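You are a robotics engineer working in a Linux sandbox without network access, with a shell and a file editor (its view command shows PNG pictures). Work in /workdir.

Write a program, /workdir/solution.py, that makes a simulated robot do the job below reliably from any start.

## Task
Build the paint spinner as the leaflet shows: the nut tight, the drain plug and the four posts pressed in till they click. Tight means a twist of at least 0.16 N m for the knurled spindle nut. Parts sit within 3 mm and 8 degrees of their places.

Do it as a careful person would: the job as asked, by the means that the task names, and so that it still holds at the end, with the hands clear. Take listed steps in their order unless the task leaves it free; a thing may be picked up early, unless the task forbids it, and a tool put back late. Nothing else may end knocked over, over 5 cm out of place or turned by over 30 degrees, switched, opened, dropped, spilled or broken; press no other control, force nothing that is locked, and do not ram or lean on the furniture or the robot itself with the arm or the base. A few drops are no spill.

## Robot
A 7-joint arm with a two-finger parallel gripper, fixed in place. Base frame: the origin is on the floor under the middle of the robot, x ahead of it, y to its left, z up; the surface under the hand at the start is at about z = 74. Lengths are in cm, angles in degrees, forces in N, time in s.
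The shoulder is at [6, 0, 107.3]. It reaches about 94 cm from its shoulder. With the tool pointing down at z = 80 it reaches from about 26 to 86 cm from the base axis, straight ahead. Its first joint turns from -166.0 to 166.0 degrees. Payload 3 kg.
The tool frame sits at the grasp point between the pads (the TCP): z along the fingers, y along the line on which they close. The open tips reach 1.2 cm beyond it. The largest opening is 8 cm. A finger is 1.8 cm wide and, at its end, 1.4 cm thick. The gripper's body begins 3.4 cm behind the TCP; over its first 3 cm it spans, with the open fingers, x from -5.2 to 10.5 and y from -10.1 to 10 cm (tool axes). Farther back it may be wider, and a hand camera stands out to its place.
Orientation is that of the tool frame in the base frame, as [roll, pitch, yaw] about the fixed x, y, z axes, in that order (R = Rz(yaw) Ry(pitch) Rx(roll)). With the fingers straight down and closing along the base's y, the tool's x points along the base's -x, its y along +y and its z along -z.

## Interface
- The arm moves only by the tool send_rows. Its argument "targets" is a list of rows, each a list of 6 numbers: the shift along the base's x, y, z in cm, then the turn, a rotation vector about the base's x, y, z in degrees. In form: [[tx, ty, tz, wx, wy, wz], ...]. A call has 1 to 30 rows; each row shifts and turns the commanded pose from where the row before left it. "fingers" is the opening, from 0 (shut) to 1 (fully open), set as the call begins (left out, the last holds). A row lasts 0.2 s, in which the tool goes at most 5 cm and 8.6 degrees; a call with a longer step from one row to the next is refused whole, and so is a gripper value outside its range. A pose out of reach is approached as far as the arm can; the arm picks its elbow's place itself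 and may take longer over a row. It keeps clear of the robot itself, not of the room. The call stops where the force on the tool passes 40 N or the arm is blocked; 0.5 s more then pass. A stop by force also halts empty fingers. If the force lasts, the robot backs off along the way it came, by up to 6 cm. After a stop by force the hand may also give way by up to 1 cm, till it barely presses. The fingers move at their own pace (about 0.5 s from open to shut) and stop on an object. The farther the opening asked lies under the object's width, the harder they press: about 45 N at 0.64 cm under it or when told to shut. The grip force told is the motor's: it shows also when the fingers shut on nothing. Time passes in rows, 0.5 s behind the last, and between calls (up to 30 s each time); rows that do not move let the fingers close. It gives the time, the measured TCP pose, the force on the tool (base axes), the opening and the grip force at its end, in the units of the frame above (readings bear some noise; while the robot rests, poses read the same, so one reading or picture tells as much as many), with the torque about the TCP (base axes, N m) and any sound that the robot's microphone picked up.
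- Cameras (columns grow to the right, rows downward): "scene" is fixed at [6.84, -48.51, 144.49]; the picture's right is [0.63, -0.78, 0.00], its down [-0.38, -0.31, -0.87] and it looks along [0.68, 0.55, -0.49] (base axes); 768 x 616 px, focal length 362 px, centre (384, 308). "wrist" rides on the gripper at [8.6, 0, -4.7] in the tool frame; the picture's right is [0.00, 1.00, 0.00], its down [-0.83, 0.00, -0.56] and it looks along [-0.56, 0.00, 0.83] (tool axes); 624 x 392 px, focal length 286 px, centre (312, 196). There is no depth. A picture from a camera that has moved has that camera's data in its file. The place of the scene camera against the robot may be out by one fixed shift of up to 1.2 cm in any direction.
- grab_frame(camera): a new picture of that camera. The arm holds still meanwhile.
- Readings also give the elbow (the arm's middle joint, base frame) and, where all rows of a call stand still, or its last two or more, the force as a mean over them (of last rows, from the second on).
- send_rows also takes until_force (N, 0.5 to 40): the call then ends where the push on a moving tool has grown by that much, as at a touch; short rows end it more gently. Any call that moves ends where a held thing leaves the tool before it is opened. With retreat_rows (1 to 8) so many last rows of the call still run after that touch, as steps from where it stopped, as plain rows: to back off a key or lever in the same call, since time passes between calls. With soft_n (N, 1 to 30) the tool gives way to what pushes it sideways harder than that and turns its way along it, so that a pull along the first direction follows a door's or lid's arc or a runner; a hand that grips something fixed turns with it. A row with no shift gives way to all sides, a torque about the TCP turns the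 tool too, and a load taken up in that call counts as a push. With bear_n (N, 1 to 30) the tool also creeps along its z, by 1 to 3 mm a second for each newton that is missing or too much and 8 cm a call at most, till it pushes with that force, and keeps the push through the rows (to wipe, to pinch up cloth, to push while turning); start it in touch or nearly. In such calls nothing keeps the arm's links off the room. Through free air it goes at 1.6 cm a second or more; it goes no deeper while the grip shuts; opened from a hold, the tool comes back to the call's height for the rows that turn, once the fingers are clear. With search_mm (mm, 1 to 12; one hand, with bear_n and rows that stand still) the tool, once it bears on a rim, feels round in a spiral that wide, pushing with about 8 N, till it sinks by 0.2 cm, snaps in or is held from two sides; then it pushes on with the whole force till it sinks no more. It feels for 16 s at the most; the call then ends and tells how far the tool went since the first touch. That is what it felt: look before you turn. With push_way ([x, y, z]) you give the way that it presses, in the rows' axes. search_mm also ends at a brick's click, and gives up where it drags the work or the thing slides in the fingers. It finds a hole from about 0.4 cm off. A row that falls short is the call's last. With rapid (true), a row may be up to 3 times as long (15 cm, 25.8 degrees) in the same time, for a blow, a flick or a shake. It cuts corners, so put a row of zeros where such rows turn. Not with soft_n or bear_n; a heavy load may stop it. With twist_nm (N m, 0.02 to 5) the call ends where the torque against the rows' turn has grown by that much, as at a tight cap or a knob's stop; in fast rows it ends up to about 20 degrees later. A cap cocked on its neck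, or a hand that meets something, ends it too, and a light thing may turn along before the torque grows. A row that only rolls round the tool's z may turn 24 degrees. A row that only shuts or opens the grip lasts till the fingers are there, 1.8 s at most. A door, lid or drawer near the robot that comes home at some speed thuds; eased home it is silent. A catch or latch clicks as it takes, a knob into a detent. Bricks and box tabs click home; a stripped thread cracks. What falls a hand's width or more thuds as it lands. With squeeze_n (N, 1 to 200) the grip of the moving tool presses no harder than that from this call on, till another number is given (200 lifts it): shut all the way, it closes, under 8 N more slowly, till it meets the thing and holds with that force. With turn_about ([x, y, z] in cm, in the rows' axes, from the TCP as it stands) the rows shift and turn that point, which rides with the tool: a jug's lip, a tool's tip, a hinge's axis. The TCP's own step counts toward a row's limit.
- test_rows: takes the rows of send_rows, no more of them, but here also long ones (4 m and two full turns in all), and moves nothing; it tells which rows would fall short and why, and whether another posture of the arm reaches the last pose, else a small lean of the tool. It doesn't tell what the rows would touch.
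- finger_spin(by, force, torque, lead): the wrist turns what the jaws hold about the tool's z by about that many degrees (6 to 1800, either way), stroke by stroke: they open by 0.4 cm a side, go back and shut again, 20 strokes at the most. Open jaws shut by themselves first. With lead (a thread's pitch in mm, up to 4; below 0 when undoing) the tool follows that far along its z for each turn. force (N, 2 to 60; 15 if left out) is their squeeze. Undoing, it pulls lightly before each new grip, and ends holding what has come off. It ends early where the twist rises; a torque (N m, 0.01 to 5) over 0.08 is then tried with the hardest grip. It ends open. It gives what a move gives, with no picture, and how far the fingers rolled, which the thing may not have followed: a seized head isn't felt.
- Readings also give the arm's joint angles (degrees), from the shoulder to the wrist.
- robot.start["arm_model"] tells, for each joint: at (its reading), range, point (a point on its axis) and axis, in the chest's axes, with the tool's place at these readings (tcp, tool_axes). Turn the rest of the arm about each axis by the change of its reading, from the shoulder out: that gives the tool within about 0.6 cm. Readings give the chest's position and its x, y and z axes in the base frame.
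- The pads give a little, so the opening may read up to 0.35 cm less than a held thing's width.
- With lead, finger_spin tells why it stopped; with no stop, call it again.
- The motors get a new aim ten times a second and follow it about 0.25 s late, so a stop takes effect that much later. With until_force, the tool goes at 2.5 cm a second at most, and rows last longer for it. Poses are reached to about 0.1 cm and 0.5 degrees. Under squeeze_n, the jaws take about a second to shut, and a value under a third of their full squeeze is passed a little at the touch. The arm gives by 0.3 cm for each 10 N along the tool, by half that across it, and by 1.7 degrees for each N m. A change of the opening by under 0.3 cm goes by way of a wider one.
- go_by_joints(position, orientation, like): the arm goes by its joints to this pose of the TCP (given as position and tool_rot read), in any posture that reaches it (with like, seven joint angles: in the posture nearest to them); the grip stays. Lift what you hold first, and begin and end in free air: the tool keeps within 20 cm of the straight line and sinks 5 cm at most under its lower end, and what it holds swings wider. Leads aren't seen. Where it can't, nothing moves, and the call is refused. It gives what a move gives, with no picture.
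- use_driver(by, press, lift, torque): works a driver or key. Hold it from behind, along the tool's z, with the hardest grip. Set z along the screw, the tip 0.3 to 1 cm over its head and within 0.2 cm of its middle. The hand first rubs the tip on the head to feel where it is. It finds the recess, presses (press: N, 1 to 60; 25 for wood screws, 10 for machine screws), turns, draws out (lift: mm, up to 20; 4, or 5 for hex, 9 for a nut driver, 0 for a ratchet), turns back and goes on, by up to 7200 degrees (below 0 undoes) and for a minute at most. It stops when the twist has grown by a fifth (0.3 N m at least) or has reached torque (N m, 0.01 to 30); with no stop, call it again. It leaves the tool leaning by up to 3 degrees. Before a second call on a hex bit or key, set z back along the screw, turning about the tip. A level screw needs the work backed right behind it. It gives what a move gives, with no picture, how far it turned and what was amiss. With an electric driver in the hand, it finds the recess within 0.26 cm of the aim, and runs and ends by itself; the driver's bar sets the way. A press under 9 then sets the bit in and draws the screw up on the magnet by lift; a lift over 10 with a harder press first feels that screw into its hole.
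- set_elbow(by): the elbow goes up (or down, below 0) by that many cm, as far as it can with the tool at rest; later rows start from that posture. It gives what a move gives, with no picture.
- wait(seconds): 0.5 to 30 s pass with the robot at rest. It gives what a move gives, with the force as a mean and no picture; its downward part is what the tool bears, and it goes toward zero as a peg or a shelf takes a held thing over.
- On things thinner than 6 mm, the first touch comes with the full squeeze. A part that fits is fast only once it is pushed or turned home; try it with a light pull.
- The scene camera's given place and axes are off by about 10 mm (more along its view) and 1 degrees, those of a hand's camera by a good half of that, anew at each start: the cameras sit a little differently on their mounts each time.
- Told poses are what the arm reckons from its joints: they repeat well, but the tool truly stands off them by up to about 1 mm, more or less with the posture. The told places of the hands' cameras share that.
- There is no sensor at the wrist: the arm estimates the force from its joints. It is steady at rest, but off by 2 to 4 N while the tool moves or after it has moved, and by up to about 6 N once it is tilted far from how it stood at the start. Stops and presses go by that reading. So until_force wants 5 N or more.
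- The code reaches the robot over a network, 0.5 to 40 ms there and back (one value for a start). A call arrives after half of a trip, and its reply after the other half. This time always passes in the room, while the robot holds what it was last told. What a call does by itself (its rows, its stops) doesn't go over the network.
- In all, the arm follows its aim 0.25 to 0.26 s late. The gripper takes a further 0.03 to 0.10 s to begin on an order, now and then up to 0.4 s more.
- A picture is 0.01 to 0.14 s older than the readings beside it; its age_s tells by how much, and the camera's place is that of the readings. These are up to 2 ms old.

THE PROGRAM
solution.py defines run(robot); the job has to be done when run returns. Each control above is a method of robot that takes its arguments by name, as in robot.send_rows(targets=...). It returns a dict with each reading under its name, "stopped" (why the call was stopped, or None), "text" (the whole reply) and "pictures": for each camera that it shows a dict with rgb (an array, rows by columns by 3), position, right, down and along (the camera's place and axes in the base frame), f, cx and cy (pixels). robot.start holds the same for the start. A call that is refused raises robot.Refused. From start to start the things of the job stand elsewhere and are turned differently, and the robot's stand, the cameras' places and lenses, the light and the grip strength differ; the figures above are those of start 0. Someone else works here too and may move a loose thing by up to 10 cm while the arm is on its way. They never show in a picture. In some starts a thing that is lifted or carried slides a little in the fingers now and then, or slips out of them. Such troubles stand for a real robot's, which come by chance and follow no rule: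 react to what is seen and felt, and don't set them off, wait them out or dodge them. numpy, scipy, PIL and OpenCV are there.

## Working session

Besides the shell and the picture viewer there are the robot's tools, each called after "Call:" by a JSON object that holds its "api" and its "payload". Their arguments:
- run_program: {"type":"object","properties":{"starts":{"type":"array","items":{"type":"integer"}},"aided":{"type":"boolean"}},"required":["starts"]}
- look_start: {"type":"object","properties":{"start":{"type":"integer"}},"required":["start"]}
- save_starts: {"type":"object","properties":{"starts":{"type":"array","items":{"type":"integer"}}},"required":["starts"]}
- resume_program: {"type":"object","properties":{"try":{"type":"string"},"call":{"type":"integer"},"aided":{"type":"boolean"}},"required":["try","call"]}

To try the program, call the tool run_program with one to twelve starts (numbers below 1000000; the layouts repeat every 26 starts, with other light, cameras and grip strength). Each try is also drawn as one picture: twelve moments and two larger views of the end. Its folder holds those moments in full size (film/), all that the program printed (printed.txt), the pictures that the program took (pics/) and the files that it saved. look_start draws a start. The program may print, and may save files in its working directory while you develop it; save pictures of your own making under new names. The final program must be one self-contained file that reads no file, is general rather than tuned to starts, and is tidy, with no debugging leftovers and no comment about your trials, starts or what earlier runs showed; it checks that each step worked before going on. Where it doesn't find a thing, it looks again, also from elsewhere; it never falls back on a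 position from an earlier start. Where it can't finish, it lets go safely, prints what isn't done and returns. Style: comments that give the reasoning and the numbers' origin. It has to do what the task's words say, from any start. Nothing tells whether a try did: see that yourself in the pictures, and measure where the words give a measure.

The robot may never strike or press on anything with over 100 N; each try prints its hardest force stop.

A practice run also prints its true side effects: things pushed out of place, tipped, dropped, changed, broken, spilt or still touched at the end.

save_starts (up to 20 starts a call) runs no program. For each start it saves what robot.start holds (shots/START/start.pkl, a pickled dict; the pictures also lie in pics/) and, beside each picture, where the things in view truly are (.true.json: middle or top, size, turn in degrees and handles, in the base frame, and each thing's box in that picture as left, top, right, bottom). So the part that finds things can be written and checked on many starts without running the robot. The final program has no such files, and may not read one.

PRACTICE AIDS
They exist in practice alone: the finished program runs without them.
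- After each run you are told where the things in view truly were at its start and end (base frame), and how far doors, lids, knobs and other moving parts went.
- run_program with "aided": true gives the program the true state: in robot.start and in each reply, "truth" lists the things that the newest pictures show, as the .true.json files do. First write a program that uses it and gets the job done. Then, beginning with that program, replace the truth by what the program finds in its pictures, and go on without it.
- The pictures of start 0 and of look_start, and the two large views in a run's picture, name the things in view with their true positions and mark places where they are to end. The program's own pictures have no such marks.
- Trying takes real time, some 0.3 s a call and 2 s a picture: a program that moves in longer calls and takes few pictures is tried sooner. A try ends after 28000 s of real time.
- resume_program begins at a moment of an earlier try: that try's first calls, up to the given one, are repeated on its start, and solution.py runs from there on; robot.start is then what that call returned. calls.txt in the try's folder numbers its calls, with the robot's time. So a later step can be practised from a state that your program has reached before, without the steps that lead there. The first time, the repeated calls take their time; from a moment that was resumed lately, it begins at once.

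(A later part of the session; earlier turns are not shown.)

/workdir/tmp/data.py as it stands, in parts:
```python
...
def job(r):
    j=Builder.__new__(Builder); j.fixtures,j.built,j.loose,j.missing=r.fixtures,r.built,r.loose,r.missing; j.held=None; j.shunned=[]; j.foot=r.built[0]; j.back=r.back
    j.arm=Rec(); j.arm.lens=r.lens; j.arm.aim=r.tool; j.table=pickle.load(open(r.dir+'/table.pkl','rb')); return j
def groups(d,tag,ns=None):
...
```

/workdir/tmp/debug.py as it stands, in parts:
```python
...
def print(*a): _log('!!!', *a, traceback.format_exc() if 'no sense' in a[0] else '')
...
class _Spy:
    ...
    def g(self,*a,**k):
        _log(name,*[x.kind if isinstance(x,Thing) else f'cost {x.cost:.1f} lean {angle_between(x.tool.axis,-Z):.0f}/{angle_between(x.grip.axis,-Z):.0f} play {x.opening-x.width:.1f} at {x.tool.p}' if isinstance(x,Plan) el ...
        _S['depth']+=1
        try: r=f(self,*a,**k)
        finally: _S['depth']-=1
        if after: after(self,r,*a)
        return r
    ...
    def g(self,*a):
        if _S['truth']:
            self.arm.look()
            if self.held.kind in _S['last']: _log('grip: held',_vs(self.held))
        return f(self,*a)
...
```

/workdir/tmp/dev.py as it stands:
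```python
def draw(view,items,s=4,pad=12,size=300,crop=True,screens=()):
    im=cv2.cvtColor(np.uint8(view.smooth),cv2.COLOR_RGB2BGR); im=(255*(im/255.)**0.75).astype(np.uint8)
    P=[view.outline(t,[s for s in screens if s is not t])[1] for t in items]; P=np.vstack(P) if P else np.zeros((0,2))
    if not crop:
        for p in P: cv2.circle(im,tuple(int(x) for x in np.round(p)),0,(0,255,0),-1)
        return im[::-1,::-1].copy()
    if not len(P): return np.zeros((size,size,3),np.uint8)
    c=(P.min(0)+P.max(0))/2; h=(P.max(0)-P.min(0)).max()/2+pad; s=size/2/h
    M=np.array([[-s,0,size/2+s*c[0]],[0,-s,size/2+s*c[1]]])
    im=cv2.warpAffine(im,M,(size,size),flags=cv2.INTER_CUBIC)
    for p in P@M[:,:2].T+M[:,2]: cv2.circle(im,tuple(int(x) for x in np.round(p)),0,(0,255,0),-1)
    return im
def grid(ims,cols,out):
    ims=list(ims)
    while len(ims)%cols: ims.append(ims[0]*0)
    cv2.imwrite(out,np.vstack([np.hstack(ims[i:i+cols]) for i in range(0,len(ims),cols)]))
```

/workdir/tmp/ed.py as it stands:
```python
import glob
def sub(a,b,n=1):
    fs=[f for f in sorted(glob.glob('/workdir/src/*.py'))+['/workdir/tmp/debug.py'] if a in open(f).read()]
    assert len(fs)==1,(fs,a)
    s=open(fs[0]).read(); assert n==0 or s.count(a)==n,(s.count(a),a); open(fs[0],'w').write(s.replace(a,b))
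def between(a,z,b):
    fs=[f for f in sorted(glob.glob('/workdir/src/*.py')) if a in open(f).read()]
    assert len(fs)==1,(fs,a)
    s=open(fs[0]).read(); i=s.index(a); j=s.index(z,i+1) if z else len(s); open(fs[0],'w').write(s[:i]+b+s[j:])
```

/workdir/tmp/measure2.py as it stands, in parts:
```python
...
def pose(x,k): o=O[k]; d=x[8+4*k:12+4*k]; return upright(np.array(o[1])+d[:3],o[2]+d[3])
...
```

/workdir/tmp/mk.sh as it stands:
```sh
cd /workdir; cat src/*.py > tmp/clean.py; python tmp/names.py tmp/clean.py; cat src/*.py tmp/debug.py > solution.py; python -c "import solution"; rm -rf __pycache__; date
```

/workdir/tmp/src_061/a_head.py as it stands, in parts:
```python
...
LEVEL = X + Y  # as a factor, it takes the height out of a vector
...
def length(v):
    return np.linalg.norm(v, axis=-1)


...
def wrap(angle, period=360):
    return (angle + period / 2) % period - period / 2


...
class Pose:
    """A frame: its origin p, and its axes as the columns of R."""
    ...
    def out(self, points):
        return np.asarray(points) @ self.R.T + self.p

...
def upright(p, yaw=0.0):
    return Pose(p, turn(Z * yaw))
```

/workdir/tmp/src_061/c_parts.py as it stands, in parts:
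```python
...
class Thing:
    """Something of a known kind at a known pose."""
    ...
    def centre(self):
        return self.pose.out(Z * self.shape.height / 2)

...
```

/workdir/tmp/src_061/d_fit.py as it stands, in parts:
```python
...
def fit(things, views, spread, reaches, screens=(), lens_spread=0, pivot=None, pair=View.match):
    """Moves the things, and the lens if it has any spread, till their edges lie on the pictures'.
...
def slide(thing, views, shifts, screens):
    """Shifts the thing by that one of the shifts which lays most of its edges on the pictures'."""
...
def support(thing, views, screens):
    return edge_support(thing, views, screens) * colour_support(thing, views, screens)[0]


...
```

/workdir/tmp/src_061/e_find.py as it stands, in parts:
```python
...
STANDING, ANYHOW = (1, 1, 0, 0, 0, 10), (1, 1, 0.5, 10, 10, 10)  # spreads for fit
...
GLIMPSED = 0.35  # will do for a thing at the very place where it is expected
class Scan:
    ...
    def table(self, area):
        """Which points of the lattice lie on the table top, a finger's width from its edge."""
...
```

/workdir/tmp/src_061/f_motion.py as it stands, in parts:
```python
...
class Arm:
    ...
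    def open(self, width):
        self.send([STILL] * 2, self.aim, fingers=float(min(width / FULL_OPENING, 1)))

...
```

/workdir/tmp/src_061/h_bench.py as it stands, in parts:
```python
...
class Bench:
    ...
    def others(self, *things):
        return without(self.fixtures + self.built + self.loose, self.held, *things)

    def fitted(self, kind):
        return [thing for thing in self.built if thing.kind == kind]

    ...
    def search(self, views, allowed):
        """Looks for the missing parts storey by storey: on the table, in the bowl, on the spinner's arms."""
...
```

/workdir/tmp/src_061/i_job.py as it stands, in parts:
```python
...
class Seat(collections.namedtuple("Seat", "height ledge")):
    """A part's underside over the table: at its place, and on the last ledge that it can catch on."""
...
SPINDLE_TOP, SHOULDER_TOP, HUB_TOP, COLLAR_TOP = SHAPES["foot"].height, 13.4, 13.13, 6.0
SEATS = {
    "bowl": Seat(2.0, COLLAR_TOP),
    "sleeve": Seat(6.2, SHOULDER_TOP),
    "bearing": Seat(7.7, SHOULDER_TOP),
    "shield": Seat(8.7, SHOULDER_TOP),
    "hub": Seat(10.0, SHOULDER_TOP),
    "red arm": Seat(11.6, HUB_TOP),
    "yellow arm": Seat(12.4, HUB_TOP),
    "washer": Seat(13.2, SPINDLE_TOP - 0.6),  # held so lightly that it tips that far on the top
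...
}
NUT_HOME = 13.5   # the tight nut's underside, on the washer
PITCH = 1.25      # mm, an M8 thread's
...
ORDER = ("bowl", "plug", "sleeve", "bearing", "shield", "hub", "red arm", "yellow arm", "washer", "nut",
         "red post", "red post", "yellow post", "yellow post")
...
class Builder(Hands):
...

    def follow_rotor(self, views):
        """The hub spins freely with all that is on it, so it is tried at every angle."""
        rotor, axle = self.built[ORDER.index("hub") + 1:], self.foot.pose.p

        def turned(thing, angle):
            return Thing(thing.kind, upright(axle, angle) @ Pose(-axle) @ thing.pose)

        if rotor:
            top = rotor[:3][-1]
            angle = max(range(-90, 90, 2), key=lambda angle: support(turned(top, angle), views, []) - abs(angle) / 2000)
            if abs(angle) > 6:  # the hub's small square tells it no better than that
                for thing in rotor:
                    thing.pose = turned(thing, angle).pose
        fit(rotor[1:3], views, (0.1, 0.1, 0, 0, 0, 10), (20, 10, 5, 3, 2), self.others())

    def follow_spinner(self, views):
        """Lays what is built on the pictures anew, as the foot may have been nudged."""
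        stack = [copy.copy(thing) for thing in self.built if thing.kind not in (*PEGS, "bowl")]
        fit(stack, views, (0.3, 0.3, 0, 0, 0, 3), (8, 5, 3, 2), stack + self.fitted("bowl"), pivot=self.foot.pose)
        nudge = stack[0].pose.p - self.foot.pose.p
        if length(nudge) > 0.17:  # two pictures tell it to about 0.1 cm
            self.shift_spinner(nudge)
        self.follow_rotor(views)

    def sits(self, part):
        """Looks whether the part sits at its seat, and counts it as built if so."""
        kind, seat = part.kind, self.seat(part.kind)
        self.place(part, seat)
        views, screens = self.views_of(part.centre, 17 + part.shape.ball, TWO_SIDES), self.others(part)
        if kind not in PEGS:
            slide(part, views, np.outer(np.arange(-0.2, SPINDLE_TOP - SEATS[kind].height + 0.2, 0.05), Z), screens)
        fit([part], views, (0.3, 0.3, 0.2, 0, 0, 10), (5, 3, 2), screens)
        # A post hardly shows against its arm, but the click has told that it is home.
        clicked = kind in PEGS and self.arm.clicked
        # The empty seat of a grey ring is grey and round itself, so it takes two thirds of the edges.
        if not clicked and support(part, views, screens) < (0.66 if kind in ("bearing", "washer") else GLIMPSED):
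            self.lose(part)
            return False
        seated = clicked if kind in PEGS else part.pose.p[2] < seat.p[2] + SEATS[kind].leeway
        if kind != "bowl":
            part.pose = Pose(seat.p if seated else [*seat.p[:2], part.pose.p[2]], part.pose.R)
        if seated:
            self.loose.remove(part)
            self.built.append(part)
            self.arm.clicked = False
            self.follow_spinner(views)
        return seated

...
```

```bash
cd /workdir && pkill -f t5.py; cat > tmp/t5.py <<'EOF'
exec(open('/workdir/tmp/data.py').read())
def test(d):
  for tag in ('sits','measure_spinner'):
    for G in groups(d,tag):
        r=G[-1]; j=job(r); views=[g.view for g in G][-3:]
        if j.built[-1].kind!=('shield' if tag=='sits' else 'hub'): continue
        tr=[t for g in G for t in (g.truth or {}).get('hub',[])]
        if not tr or abs(tr[-1]['centre'][2]-85.6)>0.2: continue
        y=tr[-1]['yaw']; screens=[t for t in j.built if t.kind!='hub']
        base=j.foot.pose.p+Z*10
        if length((base-tr[-1]['centre'])*LEVEL)>0.5: continue
        A=np.arange(-44,46,4); s0=[support(Thing('hub',upright(base,y+a)),views,[]) for a in A]
        c=[]
        for a in range(-41,45,10):
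            h=Thing('hub',upright(base,y+a)); fit([h],views,(0.3,0.3,0.2,0,0,10),(5,3,2),screens); c.append((support(h,views,screens),wrap(h.pose.yaw-y,90)))
        print(os.path.basename(d),r.n,len(views),'\n ',np.array(s0),'\n ',' '.join('%.2f@%.0f'%x for x in c),flush=True)
for d in sys.argv[1:]:
    for f in sorted(glob.glob('/workdir/runs/'+d)):
        if os.path.exists(f+'/rec.pkl') and os.path.exists(f+'/table.pkl'): test(f)
EOF
OMP_NUM_THREADS=1 python tmp/t5.py 062_start201 047_start122 061_start181 048_start143 061_start180; grep -n -E "hub|red arm" runs/047_start122/out.txt | cut -c1-150 | sed -n 1,30p
```

```text
062_start201 481 2 
  [0.52 0.51 0.52 0.53 0.55 0.57 0.56 0.58 0.6  0.62 0.64 0.62 0.64 0.64 0.6  0.58 0.57 0.55 0.54 0.53 0.52 0.53 0.52] 
  0.61@-33 0.63@-26 0.68@-13 0.79@-3 0.79@-2 0.79@2 0.79@3 0.61@26 0.60@44
062_start201 587 3 
  [0.59 0.59 0.58 0.59 0.6  0.61 0.63 0.64 0.67 0.69 0.69 0.72 0.72 0.69 0.67 0.64 0.62 0.6  0.6  0.6  0.6  0.59 0.59] 
  0.65@-40 0.70@-21 0.80@-7 0.83@-2 0.83@-0 0.82@-0 0.82@3 0.68@23 0.66@40
062_start201 627 3 
  [0.47 0.48 0.48 0.47 0.46 0.45 0.46 0.49 0.51 0.52 0.53 0.54 0.53 0.52 0.5  0.5  0.49 0.49 0.47 0.46 0.45 0.45 0.46] 
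  0.48@-40 0.49@-36 0.54@-10 0.57@-3 0.59@0 0.59@1 0.52@20 0.51@24 0.51@30
047_start122 570 2 
  [0.6  0.61 0.61 0.63 0.62 0.62 0.62 0.64 0.65 0.67 0.71 0.74 0.73 0.7  0.66 0.62 0.62 0.62 0.63 0.63 0.61 0.59 0.6 ] 
  0.67@-41 0.66@-31 0.68@-14 0.81@1 0.81@1 0.81@2 0.78@8 0.68@29 0.68@31
047_start122 591 3 
  [0.62 0.62 0.62 0.62 0.63 0.64 0.65 0.67 0.7  0.72 0.77 0.8  0.77 0.73 0.71 0.67 0.65 0.65 0.64 0.64 0.63 0.63 0.63] 
  0.65@-42 0.67@-24 0.80@-4 0.85@0 0.85@0 0.85@1 0.82@5 0.68@27 0.68@33
047_start122 707 3 
  [0.64 0.63 0.62 0.62 0.62 0.64 0.65 0.69 0.71 0.75 0.79 0.8  0.76 0.71 0.7  0.68 0.67 0.68 0.66 0.65 0.63 0.63 0.64] 
  0.66@-44 0.65@-30 0.83@-4 0.85@-1 0.85@-1 0.85@-0 0.80@5 0.71@22 0.66@36
047_start122 813 3 
  [0.64 0.63 0.63 0.63 0.63 0.64 0.66 0.69 0.72 0.75 0.78 0.81 0.78 0.72 0.71 0.69 0.67 0.65 0.64 0.64 0.65 0.65 0.64] 
  0.68@-36 0.68@-33 0.78@-8 0.86@-0 0.85@-0 0.86@-0 0.82@6 0.67@23 0.67@37
047_start122 842 3 
  [0.63 0.62 0.62 0.64 0.64 0.65 0.66 0.69 0.71 0.74 0.78 0.8  0.76 0.72 0.7  0.68 0.67 0.66 0.64 0.65 0.64 0.63 0.63] 
  0.66@-45 0.68@-22 0.78@-7 0.85@-1 0.85@-1 0.85@-1 0.82@4 0.69@25 0.67@36
061_start181 360 2 
  [0.55 0.55 0.55 0.54 0.54 0.56 0.57 0.58 0.6  0.61 0.64 0.63 0.61 0.58 0.56 0.56 0.55 0.54 0.54 0.54 0.52 0.53 0.53] 
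  0.63@-36 0.62@-32 0.70@-10 0.75@-3 0.78@1 0.77@1 0.69@9 0.61@30 0.62@44
048_start143 343 2 
  [0.58 0.58 0.59 0.59 0.58 0.58 0.6  0.61 0.65 0.68 0.7  0.69 0.69 0.66 0.64 0.62 0.6  0.59 0.58 0.58 0.57 0.56 0.57] 
  0.65@-41 0.64@-29 0.75@-8 0.77@-4 0.79@0 0.79@0 0.78@4 0.63@30 0.63@41
048_start143 443 3 
  [0.58 0.57 0.58 0.58 0.58 0.59 0.59 0.61 0.64 0.66 0.68 0.74 0.74 0.69 0.66 0.64 0.6  0.59 0.59 0.59 0.59 0.59 0.59] 
  0.63@-43 0.65@-31 0.80@-5 0.81@-0 0.82@0 0.82@0 0.78@5 0.65@25 0.66@38
061_start180 339 2 
  [0.62 0.62 0.6  0.59 0.6  0.61 0.63 0.63 0.68 0.72 0.73 0.77 0.75 0.68 0.64 0.65 0.64 0.63 0.62 0.62 0.63 0.63 0.62] 
  0.67@-44 0.66@-22 0.72@-10 0.82@-2 0.83@-1 0.83@-0 0.71@9 0.67@27 0.66@39
90: 500 mount hub 0
91: 500   pick hub cost 0.0 lean 0/0 play 1.8 at [48.95 17.45 75.5 ]
92: 504     confirm support 0.84 hub true [49.0, 17.4, 75.6] err [-0.03  0.05 -0.03] tilt 0/0 yaw 0
93: 514   !!! DROP hub from foot 8 height 12
94: 514   LOSE check_hold hub true [49.0, 17.4, 75.6] err [11.88  0.92 10.03] tilt 0/0 yaw -16
95: 514 !!! Setback: the hub slipped out of the fingers.
96: 521 mount hub 1
97: 521   seek hub
98: 535   inspected hub true [52.3, 3.7, 75.8] err [-0.07  0.02  0.03] tilt 90/90 yaw -1
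99: 535   pick hub cost 3.1 lean 35/55 play 1.8 at [52.06  3.63 76.07]
100: 539     confirm support 0.64 hub true [52.3, 3.7, 75.8] err [-0.05  0.01  0.03] tilt 90/90 yaw -1
101: 559   grip: held hub true [69.0, 18.1, 91.0] err [-0.02 -0.03  0.02] tilt 0/0 yaw 43
102: 570     sits support 0.65 hub true [69.0, 18.0, 85.6] err [-0.05  0.08 -0.07] tilt 0/0 yaw 39
103: 570   sits hub true [69.0, 18.0, 85.6] err [-0.06  0.04 -0.03] tilt 0/0 yaw 39 | foot [68.94 18.04]
104: 570 mount red arm 0
105: 570   pick red arm cost 1.7 lean 20/20 play 1.8 at [65.71 -4.14 77.  ]
106: 573     confirm support 0.91 red arm true [67.0, -4.1, 75.8] err [-0.04  0.01  0.01] tilt 0/0 yaw -0
107: 582   !!! DROP red arm from foot 20 height 8
108: 582   LOSE check_hold red arm true [67.0, -4.1, 75.8] err [0.73 2.9  4.49] tilt 1/0 yaw 11
109: 582 !!! Setback: the red arm slipped out of the fingers.
110: 591 mount red arm 1
111: 591   seek red arm
112: 606   inspected red arm true [67.0, -4.1, 75.8] err [ 0.02  0.06 -0.02] tilt 0/0 yaw -0
113: 606   pick red arm cost 1.8 lean 20/20 play 1.8 at [65.74 -4.11 76.96]
114: 610     confirm support 0.87 red arm true [67.0, -4.1, 75.8] err [ 0.01  0.05 -0.02] tilt 0/0 yaw -0
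115: 625   grip: held red arm true [69.0, 18.0, 90.0] err [-0.04  0.02 -0.05] tilt 0/0 yaw 0
143: 680 !!! Setback: the red arm does not go down.
145: 699   inspected red arm true [53.5, 48.6, 74.4] err [-0.12  0.06 -0.03] tilt 1/0 yaw -0
146: 707 mount red arm 2
147: 716   inspected red arm true [53.5, 48.6, 74.4] err [-0.12  0.06  0.01] tilt 1/0 yaw -0
```

```bash
cd /workdir && python - <<'EOF'
import glob,re,collections
C=collections.defaultdict(list)
for f in sorted(glob.glob('runs/0[4-6]*/out.txt')):
    kind=None
    for l in open(f):
        m=re.search(r'grip: held (.*?) true',l)
        if m: kind=m.group(1); zs=[]; continue
        if kind and '~ send' in l: zs.append(float(re.search(r', ([\d.]+)\] F',l).group(1)))
        elif kind:
            C[kind].append((f[5:-8],zs)); kind=None
for k,v in C.items():
    if 'post' in k or k=='plug': continue
    print(k,sorted(collections.Counter(len(z) for _,z in v).items()))
    if 'arm' in k: print([(f,z[:5]) for f,z in v if len(z)>1 or z and z[0]>88])
EOF
```

```text
yellow arm [(0, 68), (1, 2), (2, 1), (3, 1), (27, 7)]
[('046_start53', [88.54, 88.51, 88.51]), ('061_start187', [88.48, 88.54]), ('062_start201', [89.39, 89.38, 89.4, 89.38, 89.39]), ('062_start201', [89.44, 89.45, 89.45, 89.45, 89.46]), ('062_start201', [89.48, 89.48, 89.49, 89.48, 89.48]), ('062_start201', [89.47, 89.45, 89.45, 89.45, 89.45]), ('062_start201', [89.51, 89.52, 89.5, 89.52, 89.51]), ('062_start201', [89.8, 89.81, 89.77, 89.75, 89.76]), ('062_start201', [89.46, 89.46, 89.47, 89.48, 89.46])]
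washer [(0, 63), (1, 6), (2, 1)]
sleeve [(0, 68), (1, 2), (2, 1), (3, 1), (6, 1)]
bowl [(0, 62), (1, 6), (3, 1), (4, 2), (5, 2)]
bearing [(0, 65), (1, 5), (4, 1), (21, 1)]
shield [(0, 66), (1, 2), (2, 2)]
hub [(0, 68), (2, 1), (3, 1)]
red arm [(0, 63), (1, 7), (2, 1), (10, 1), (27, 4)]
[('047_start122', [88.69, 88.7, 88.7, 88.7, 88.69]), ('047_start122', [88.53, 88.51, 88.52, 88.53, 88.5]), ('048_start143', [90.33, 90.32, 90.33, 90.32, 90.34]), ('056_start1011', [88.6, 88.56]), ('060_start170', [88.73]), ('060_start170', [88.73, 88.72, 88.68, 88.66, 88.64]), ('061_start181', [88.22]), ('062_start201', [88.22, 88.38, 88.36, 88.36, 88.37])]
nut [(0, 27), (1, 32), (2, 2), (3, 4), (4, 1), (5, 1)]
```

```bash
cd /workdir && cat > tmp/t6.py <<'EOF'
exec(open('/workdir/tmp/data.py').read())
def test(d):
    for G in groups(d,'sits'):
        r=G[-1]; j=job(r); views=[g.view for g in G][-2:]
        kind=ORDER[len(j.built)-1]
        if 'arm' not in kind: continue
        tr=[t for g in G for t in (g.truth or {}).get(kind,[])]
        if not tr or tr[-1]['centre'][2]<85: continue
        tr=tr[-1]; screens=[t for t in r.things if t.kind!=kind]; out=[]
        for dy in (0,9):
            seat=j.seat(kind); part=Thing(kind,upright(seat.p,seat.yaw+dy))
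            slide(part, views, np.outer(np.arange(-0.2, SPINDLE_TOP - SEATS[kind].height + 0.2, 0.05), Z), screens)
            fit([part],views,ANYHOW,(15,10,8,5,3,2),screens)
            out.append('s %.2f dz %.2f tilt %.1f yaw %.1f'%(support(part,views,screens),part.centre[2]-tr['centre'][2],part.pose.tilt,wrap(part.pose.yaw-tr['yaw'],180)))
        print(os.path.basename(d),r.n,kind[0],tr['tilt'],*out,flush=True)
for d in sys.argv[1:]:
    for f in sorted(glob.glob('/workdir/runs/'+d)):
        if os.path.exists(f+'/rec.pkl') and os.path.exists(f+'/table.pkl'): test(f)
EOF
(OMP_NUM_THREADS=1 timeout 500 python tmp/t6.py '06[0-2]*' > tmp/c1.txt 2>&1 & OMP_NUM_THREADS=1 timeout 500 python tmp/t6.py '044*' '048*' '056*' > tmp/c2.txt 2>&1; wait); cat tmp/c1.txt tmp/c2.txt > tmp/c3.txt; wc -l tmp/c3.txt; sort -k10 -n -r tmp/c3.txt | head -8; echo; sort -k18 -n -r tmp/c3.txt | head -5; echo; sort -k14 -n tmp/c3.txt | head -4;  echo; sort -k8 -n tmp/c3.txt | sed -n '1,2p;$p'
```

```text
128 tmp/c3.txt
044_start107 275 r 0 s 0.84 dz -0.16 tilt 14.9 yaw -0.1 s 0.52 dz 0.14 tilt 2.0 yaw 1.3
044_start112 365 r 0 s 0.78 dz -0.27 tilt 14.8 yaw 0.3 s 0.79 dz -0.03 tilt 2.0 yaw 0.3
061_start185 284 r 0 s 0.78 dz -0.15 tilt 14.6 yaw -0.1 s 0.78 dz -0.17 tilt 10.9 yaw -0.0
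062_start203 318 r 0 s 0.84 dz -0.05 tilt 14.5 yaw -0.5 s 0.42 dz 0.13 tilt 8.3 yaw 3.6
044_start116 362 r 0 s 0.85 dz -0.12 tilt 14.5 yaw -0.5 s 0.50 dz 0.62 tilt 6.1 yaw 1.8
044_start106 294 r 0 s 0.88 dz -0.10 tilt 14.0 yaw -0.0 s 0.45 dz -0.06 tilt 5.3 yaw 4.9
060_start179 327 r 0 s 0.82 dz -0.15 tilt 13.9 yaw 0.1 s 0.52 dz 0.71 tilt 8.1 yaw 0.8
056_start155 393 r 0 s 0.85 dz -0.14 tilt 13.8 yaw 0.2 s 0.52 dz -0.04 tilt 1.2 yaw 2.4

061_start188 335 r 0 s 0.87 dz -0.15 tilt 11.3 yaw 0.4 s 0.42 dz 0.36 tilt 17.6 yaw 7.1
044_start117 462 r 0 s 0.86 dz -0.09 tilt 13.2 yaw 0.2 s 0.39 dz 0.45 tilt 14.2 yaw 7.1
062_start193 294 r 0 s 0.85 dz -0.10 tilt 11.3 yaw 0.3 s 0.38 dz 0.22 tilt 11.7 yaw 7.6
061_start185 284 r 0 s 0.78 dz -0.15 tilt 14.6 yaw -0.1 s 0.78 dz -0.17 tilt 10.9 yaw -0.0
062_start192 353 r 0 s 0.87 dz -0.12 tilt 9.5 yaw 0.1 s 0.38 dz 0.08 tilt 9.4 yaw 7.8

044_start111 391 r 0 s 0.83 dz -0.11 tilt 12.9 yaw 0.3 s 0.34 dz 0.10 tilt 6.8 yaw 7.6
062_start202 548 r 0 s 0.85 dz -0.12 tilt 13.7 yaw -0.5 s 0.37 dz -0.02 tilt 7.3 yaw 5.5
048_start151 306 r 0 s 0.85 dz -0.17 tilt 11.4 yaw -0.5 s 0.38 dz 0.57 tilt 4.7 yaw 4.6
061_start184 310 r 0 s 0.85 dz -0.14 tilt 13.7 yaw 0.1 s 0.38 dz -0.04 tilt 9.1 yaw 5.4

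044_start112 365 r 0 s 0.78 dz -0.27 tilt 14.8 yaw 0.3 s 0.79 dz -0.03 tilt 2.0 yaw 0.3
056_start140 422 r 0 s 0.80 dz -0.25 tilt 13.3 yaw -0.1 s 0.51 dz -0.08 tilt 1.3 yaw 1.9
060_start172 353 y 0 s 0.85 dz 0.06 tilt 0.5 yaw 0.4 s 0.84 dz 0.06 tilt 0.4 yaw 0.5
```

```bash
cd /workdir && cat > tmp/e1.py <<'EOF'
exec(open('/workdir/tmp/ed.py').read())
between('    def follow_rotor(self, views):','    def follow_spinner(','''    def follow_rotor(self, views):
        """The hub spins freely with all that is on it, so it is fitted from every angle."""
        rotor, axle = self.built[ORDER.index("hub") + 1:], self.foot.pose.p
        top = rotor[:3][-1]

        def turned(thing, angle):
            return upright(axle, angle) @ Pose(-axle) @ thing.pose

        def fit_from(angle):
            seen = Thing(top.kind, turned(top, angle))
            fit([seen], views, SEATED, (5, 3, 2), [self.foot])
            return support(seen, views, [self.foot]) - abs(angle) / 2000, seen.pose.yaw - top.pose.yaw

        angle = max(map(fit_from, range(-90, 90, 5)))[1]
        for thing in rotor:
            thing.pose = turned(thing, angle)
        fit(rotor[1:3], views, (0.1, 0.1, 0, 0, 0, 10), (8, 5, 3, 2), self.others())  # each has its own play

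''')
sub('''        self.follow_rotor(views)
''','''        if self.fitted("hub"):
            self.follow_rotor(views)
''')
sub('fit([part], views, (0.3, 0.3, 0.2, 0, 0, 10), (5, 3, 2), screens)','fit([part], views, SEATED, (5, 3, 2), screens)')
sub('''        # The empty seat of a grey ring is grey and round itself, so it takes two thirds of the edges.
        if not clicked and support(part, views, screens) < (0.66 if kind in ("bearing", "washer") else GLIMPSED):
''','''        if not clicked and support(part, views, screens) < PLAINLY_SEEN.get(kind, GLIMPSED):
''')
sub('''    "red arm": Seat(11.6, HUB_TOP),
''','''    "red arm": Seat(11.6, HUB_TOP - 0.5),  # caught aslant, it hangs that much lower
''')
sub('''NUT_HOME = 13.5 ''','''SEATED = (0.3, 0.3, 0.2, 0, 0, 10)  # the spread for fitting a part on the spindle
# These need more support: a grey ring's empty seat is grey and round too, and an arm may hang aslant.
PLAINLY_SEEN = {"bearing": 0.66, "washer": 0.66, "red arm": 0.58, "yellow arm": 0.66}
NUT_HOME = 13.5 ''')
EOF
python tmp/e1.py; cat > tmp/t7.py <<'EOF'
exec(open('/workdir/tmp/data.py').read())
rng=np.random.default_rng(0)
def test(d):
  for tag in ('sits','measure_spinner','tighten'):
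    for G in groups(d,tag):
        r=G[-1]; j=job(r); views=[g.view for g in G][-3:]; j.drain=None
        if len(j.built)<6+(tag!='sits') or len(j.built)>14: continue
        T={k:v for g in G for k,v in (g.truth or {}).items()}
        if tag=='sits':
            kind=ORDER[len(j.built)-1]; t=Thing(kind,j.seat(kind))
            if not any(length(t.centre-q['centre'])<0.5 for q in T.get(kind,[])): continue
            j.loose=[p for p in j.loose if length(p.centre-t.centre)>1]; j.built.append(t)
        if len(j.built)>9 and rng.random()<0.6: continue
        a=rng.uniform(-40,40); ax=j.foot.pose.p
        for t in j.built[6:]: t.pose=upright(ax,a)@Pose(-ax)@t.pose
        t0=time.time(); j.follow_rotor(views); t0=time.time()-t0
        for t in j.built[7:9] or j.built[6:]:
            if t.kind in T: print(os.path.basename(d),r.n,t.kind[0],len(j.built),'%.1f %.2f %.1f'%(abs(wrap(t.pose.yaw-T[t.kind][0]['yaw'],90 if t.kind=='hub' else 180)),length((t.centre-T[t.kind][0]['centre'])*LEVEL),t0),flush=True)
for d in sys.argv[1:]:
    for f in sorted(glob.glob('/workdir/runs/'+d)):
        if os.path.exists(f+'/rec.pkl') and os.path.exists(f+'/table.pkl') and 'start170' not in f: test(f)
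EOF
(OMP_NUM_THREADS=1 timeout 550 python tmp/t7.py '062*' '047_start122' '048*' > tmp/c1.txt 2>&1 & OMP_NUM_THREADS=1 timeout 550 python tmp/t7.py '061*' '060*' > tmp/c2.txt 2>&1; wait); cat tmp/c1.txt tmp/c2.txt > tmp/c3.txt; wc -l tmp/c3.txt; sort -k5 -n -r tmp/c3.txt | head -12; echo; sort -k6 -n -r tmp/c3.txt | grep -v start201 | head -5; sort -k7 -n -r tmp/c3.txt | head -1
```

```text
503 tmp/c3.txt
061_start187 446 r 8 10.7 1.64 3.1
061_start187 462 r 8 6.4 0.77 2.9
062_start201 481 h 7 3.8 0.13 1.3
062_start201 587 h 7 3.2 0.13 1.6
061_start190 320 h 7 2.6 0.06 2.1
062_start194 344 h 7 1.8 0.10 1.3
060_start178 285 h 7 1.8 0.07 1.5
060_start169 578 h 7 1.7 0.05 1.1
061_start185 259 h 7 1.6 0.06 1.1
047_start122 570 h 7 1.6 0.07 1.3
061_start191 275 h 7 1.5 0.12 1.5
060_start173 351 h 7 1.5 0.14 1.2

061_start187 541 y 9 0.4 1.89 3.0
061_start187 541 r 9 0.1 1.71 3.0
061_start187 446 r 8 10.7 1.64 3.1
061_start187 462 r 8 6.4 0.77 2.9
061_start181 395 r 8 0.3 0.24 2.2
060_start169 1208 y 12 0.2 0.04 3.5
```

```bash
cd /workdir && cat > tmp/t8.py <<'EOF'
exec(open('/workdir/tmp/data.py').read())
rng=np.random.default_rng(0)
def test(d):
  for tag in ('sits','measure_spinner'):
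    for G in groups(d,tag):
        r=G[-1]; j=job(r); views=[g.view for g in G][-3:]
        if j.built[-1].kind!=('shield' if tag=='sits' else 'hub'): continue
        tr=[t for g in G for t in (g.truth or {}).get('hub',[])]
        if not tr or abs(tr[-1]['centre'][2]-85.6)>0.2: continue
        y=tr[-1]['yaw']; screens=[j.foot]; base=j.foot.pose.p+Z*10
        if length((base-tr[-1]['centre'])*LEVEL)>0.5: continue
        out=[]; a0=rng.uniform(0,5)
        for reaches in ((5,3,2),(5,4,3,3,2,2)):
            c=[]
            for a in np.arange(-45,45,5)+a0:
                h=Thing('hub',upright(base,y+a)); fit([h],views,SEATED,reaches,screens); c.append((support(h,views,screens),wrap(h.pose.yaw-y,90)))
            c=np.array(c); w=np.exp((c[:,0]-c[:,0].max())/0.02)
            out+=[c[c[:,0].argmax(),1], w@c[:,1]/w.sum()]
        print(os.path.basename(d),r.n,len(views),*['%.1f'%x for x in out],flush=True)
for d in sys.argv[1:]:
    for f in sorted(glob.glob('/workdir/runs/'+d)):
        if os.path.exists(f+'/rec.pkl') and os.path.exists(f+'/table.pkl'): test(f)
EOF
(OMP_NUM_THREADS=1 timeout 550 python tmp/t8.py '062*' '047_start122' '048*' > tmp/c1.txt 2>&1 & OMP_NUM_THREADS=1 timeout 550 python tmp/t8.py '061*' '060*' > tmp/c2.txt 2>&1; wait); cat tmp/c1.txt tmp/c2.txt > tmp/c3.txt; python -c "
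import numpy as np
a=np.loadtxt('tmp/c3.txt',usecols=(3,4,5,6)); print(len(a),a.mean(0),a.std(0),abs(a).max(0))"; grep -E "start201|start190" tmp/c3.txt
```

```text
55 [ 0.15454545 -0.11454545  0.15272727 -0.1       ] [1.05826929 0.65015192 0.97194361 0.70375616] [3.3 2.1 3.2 2.7]
062_start201 481 2 -3.3 0.0 2.1 0.5
062_start201 587 3 -2.7 -1.0 -3.2 -0.8
062_start201 627 3 0.7 0.4 0.4 0.4
061_start190 298 2 0.6 -0.0 0.7 -0.3
061_start190 320 3 -3.1 -2.1 -3.1 -2.7
```

```bash
cd /workdir && cat > tmp/e1.py <<'EOF'
exec(open('/workdir/tmp/ed.py').read())
sub('''- abs(angle) / 2000, seen.pose.yaw - top.pose.yaw

        angle = max(map(fit_from, range(-90, 90, 5)))[1]
''','''- abs(angle) / 2000, wrap(seen.pose.yaw - top.pose.yaw)

        scores, angles = np.transpose([fit_from(angle) for angle in range(-90, 90, 5)])
        # On the hub's small square, equally good fits scatter by 3 degrees: all the play that an arm has.
        angle = angles[(scores > scores.max() - 0.03) & (abs(angles - angles[scores.argmax()]) < 10)].mean()
''')
EOF
python tmp/e1.py; sed -i 's/if len(j.built)>9 and rng.random()<0.6/if len(j.built)>7 and rng.random()<0.85/' tmp/t7.py
(OMP_NUM_THREADS=1 timeout 550 python tmp/t7.py '062*' '047_start122' '048*' > tmp/c1.txt 2>&1 & OMP_NUM_THREADS=1 timeout 550 python tmp/t7.py '061*' '060*' > tmp/c2.txt 2>&1; wait); cat tmp/c1.txt tmp/c2.txt > tmp/c3.txt; wc -l tmp/c3.txt; sort -k5 -n -r tmp/c3.txt | head -6; cat tmp/res.py
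```

```text
224 tmp/c3.txt
061_start187 446 r 8 11.9 1.63 3.5
061_start190 320 h 7 2.7 0.06 2.0
061_start191 275 h 7 1.5 0.12 1.5
060_start173 351 h 7 1.5 0.14 1.3
060_start161 309 h 7 1.3 0.19 1.3
062_start201 587 h 7 1.2 0.13 2.7
# python tmp/res.py <run> <n> '<code using self>' : solution.py that restores the state of picture n, then runs the code
import sys,pickle,base64,zlib,os,numpy as np
d='/workdir/runs/'+sys.argv[1]; r=[r for r in pickle.load(open(d+'/rec.pkl','rb')) if r['n']<=int(sys.argv[2])][-1]
r['table']=pickle.load(open(d+'/table.pkl','rb')); r.pop('truth')
os.system('sh /workdir/tmp/mk.sh')
open('/workdir/solution.py','a').write('''
import base64,zlib
def _build(self):
    r=pickle.loads(zlib.decompress(base64.b64decode(%r)))
    self.arm.lens.set(r['lens']); self.arm.lens.table_tint=r['tint']; self.table=r['table']; self.back=r['back']
    for k in ('fixtures','built','loose','missing'): setattr(self,k,[Thing(a,Pose(p,R)) for a,p,R in r[k]])
    self.foot=self.built[0]
    def P(kind): return next(p for p in self.missing+self.loose if p.kind==kind)
    self.home=self.foot.pose.p; self.bowl_is_turned=len(self.built)>2; self.nut_is_tight=len(self.built)>10
    def go(n,again=1):
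        for k in range(n):
            if length(self.foot.pose.p - self.home) > 1: self.insist(lambda _: self.move_foot(self.home))
            if not self.undone() or not self.insist(lambda a: self.advance(a+(again and not k))): return
    def drop(kind,r,az,h=17,lean=0):
        part=P(kind); self.pick(part,plan(part,self.put_aside(part),self.obstacles(part)))
        p=self.home+toward(self.back+az)*r+Z*h
        self.travel(Pose(p,turn(Y*lean)@self.arm.aim.R)); self.arm.open(8); self.held=None; self.lose(part); _log('!!! DROPPED',kind,p)
    exec(%r,dict(globals(),self=self,P=P,go=go,drop=drop))
Builder.build=_build
'''%(base64.b64encode(zlib.compress(pickle.dumps(r))),sys.argv[3]))
```

```bash
cd /workdir && ls && wc -l src/*.py && diff -r src tmp/src_061; awk 'length>120{print FILENAME": "FNR}' src/*.py
```

```text
io.txt
out.txt
pics
runs
shots
solution.py
src
start0
tmp
   131 src/a_head.py
   170 src/b_shape.py
    97 src/c_parts.py
   269 src/d_fit.py
   164 src/e_find.py
   198 src/f_motion.py
   223 src/g_plan.py
   294 src/h_bench.py
   693 src/i_job.py
  2239 total
diff -r src/i_job.py tmp/src_061/i_job.py
267c267
<     "red arm": Seat(11.6, HUB_TOP - 0.5),  # caught aslant, it hangs that much lower
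---
>     "red arm": Seat(11.6, HUB_TOP),
272,274d271
< SEATED = (0.3, 0.3, 0.2, 0, 0, 10)  # the spread for fitting a part on the spindle
< # These need more support: a grey ring's empty seat is grey and round too, and an arm may hang aslant.
< PLAINLY_SEEN = {"bearing": 0.66, "washer": 0.66, "red arm": 0.58, "yellow arm": 0.66}
376c373
<         """The hub spins freely with all that is on it, so it is fitted from every angle."""
---
>         """The hub spins freely with all that is on it, so it is tried at every angle."""
378d374
<         top = rotor[:3][-1]
381c377
<             return upright(axle, angle) @ Pose(-axle) @ thing.pose
---
>             return Thing(thing.kind, upright(axle, angle) @ Pose(-axle) @ thing.pose)
383,393c379,385
<         def fit_from(angle):
<             seen = Thing(top.kind, turned(top, angle))
<             fit([seen], views, SEATED, (5, 3, 2), [self.foot])
<             return support(seen, views, [self.foot]) - abs(angle) / 2000, wrap(seen.pose.yaw - top.pose.yaw)
< 
<         scores, angles = np.transpose([fit_from(angle) for angle in range(-90, 90, 5)])
<         # On the hub's small square, equally good fits scatter by 3 degrees: all the play that an arm has.
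<         angle = angles[(scores > scores.max() - 0.03) & (abs(angles - angles[scores.argmax()]) < 10)].mean()
<         for thing in rotor:
<             thing.pose = turned(thing, angle)
<         fit(rotor[1:3], views, (0.1, 0.1, 0, 0, 0, 10), (8, 5, 3, 2), self.others())  # each has its own play
---
>         if rotor:
>             top = rotor[:3][-1]
>             angle = max(range(-90, 90, 2), key=lambda angle: support(turned(top, angle), views, []) - abs(angle) / 2000)
>             if abs(angle) > 6:  # the hub's small square tells it no better than that
>                 for thing in rotor:
>                     thing.pose = turned(thing, angle).pose
>         fit(rotor[1:3], views, (0.1, 0.1, 0, 0, 0, 10), (20, 10, 5, 3, 2), self.others())
402,403c394
<         if self.fitted("hub"):
<             self.follow_rotor(views)
---
>         self.follow_rotor(views)
412c403
<         fit([part], views, SEATED, (5, 3, 2), screens)
---
>         fit([part], views, (0.3, 0.3, 0.2, 0, 0, 10), (5, 3, 2), screens)
415c406,407
<         if not clicked and support(part, views, screens) < PLAINLY_SEEN.get(kind, GLIMPSED):
---
>         # The empty seat of a grey ring is grey and round itself, so it takes two thirds of the edges.
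>         if not clicked and support(part, views, screens) < (0.66 if kind in ("bearing", "washer") else GLIMPSED):
```

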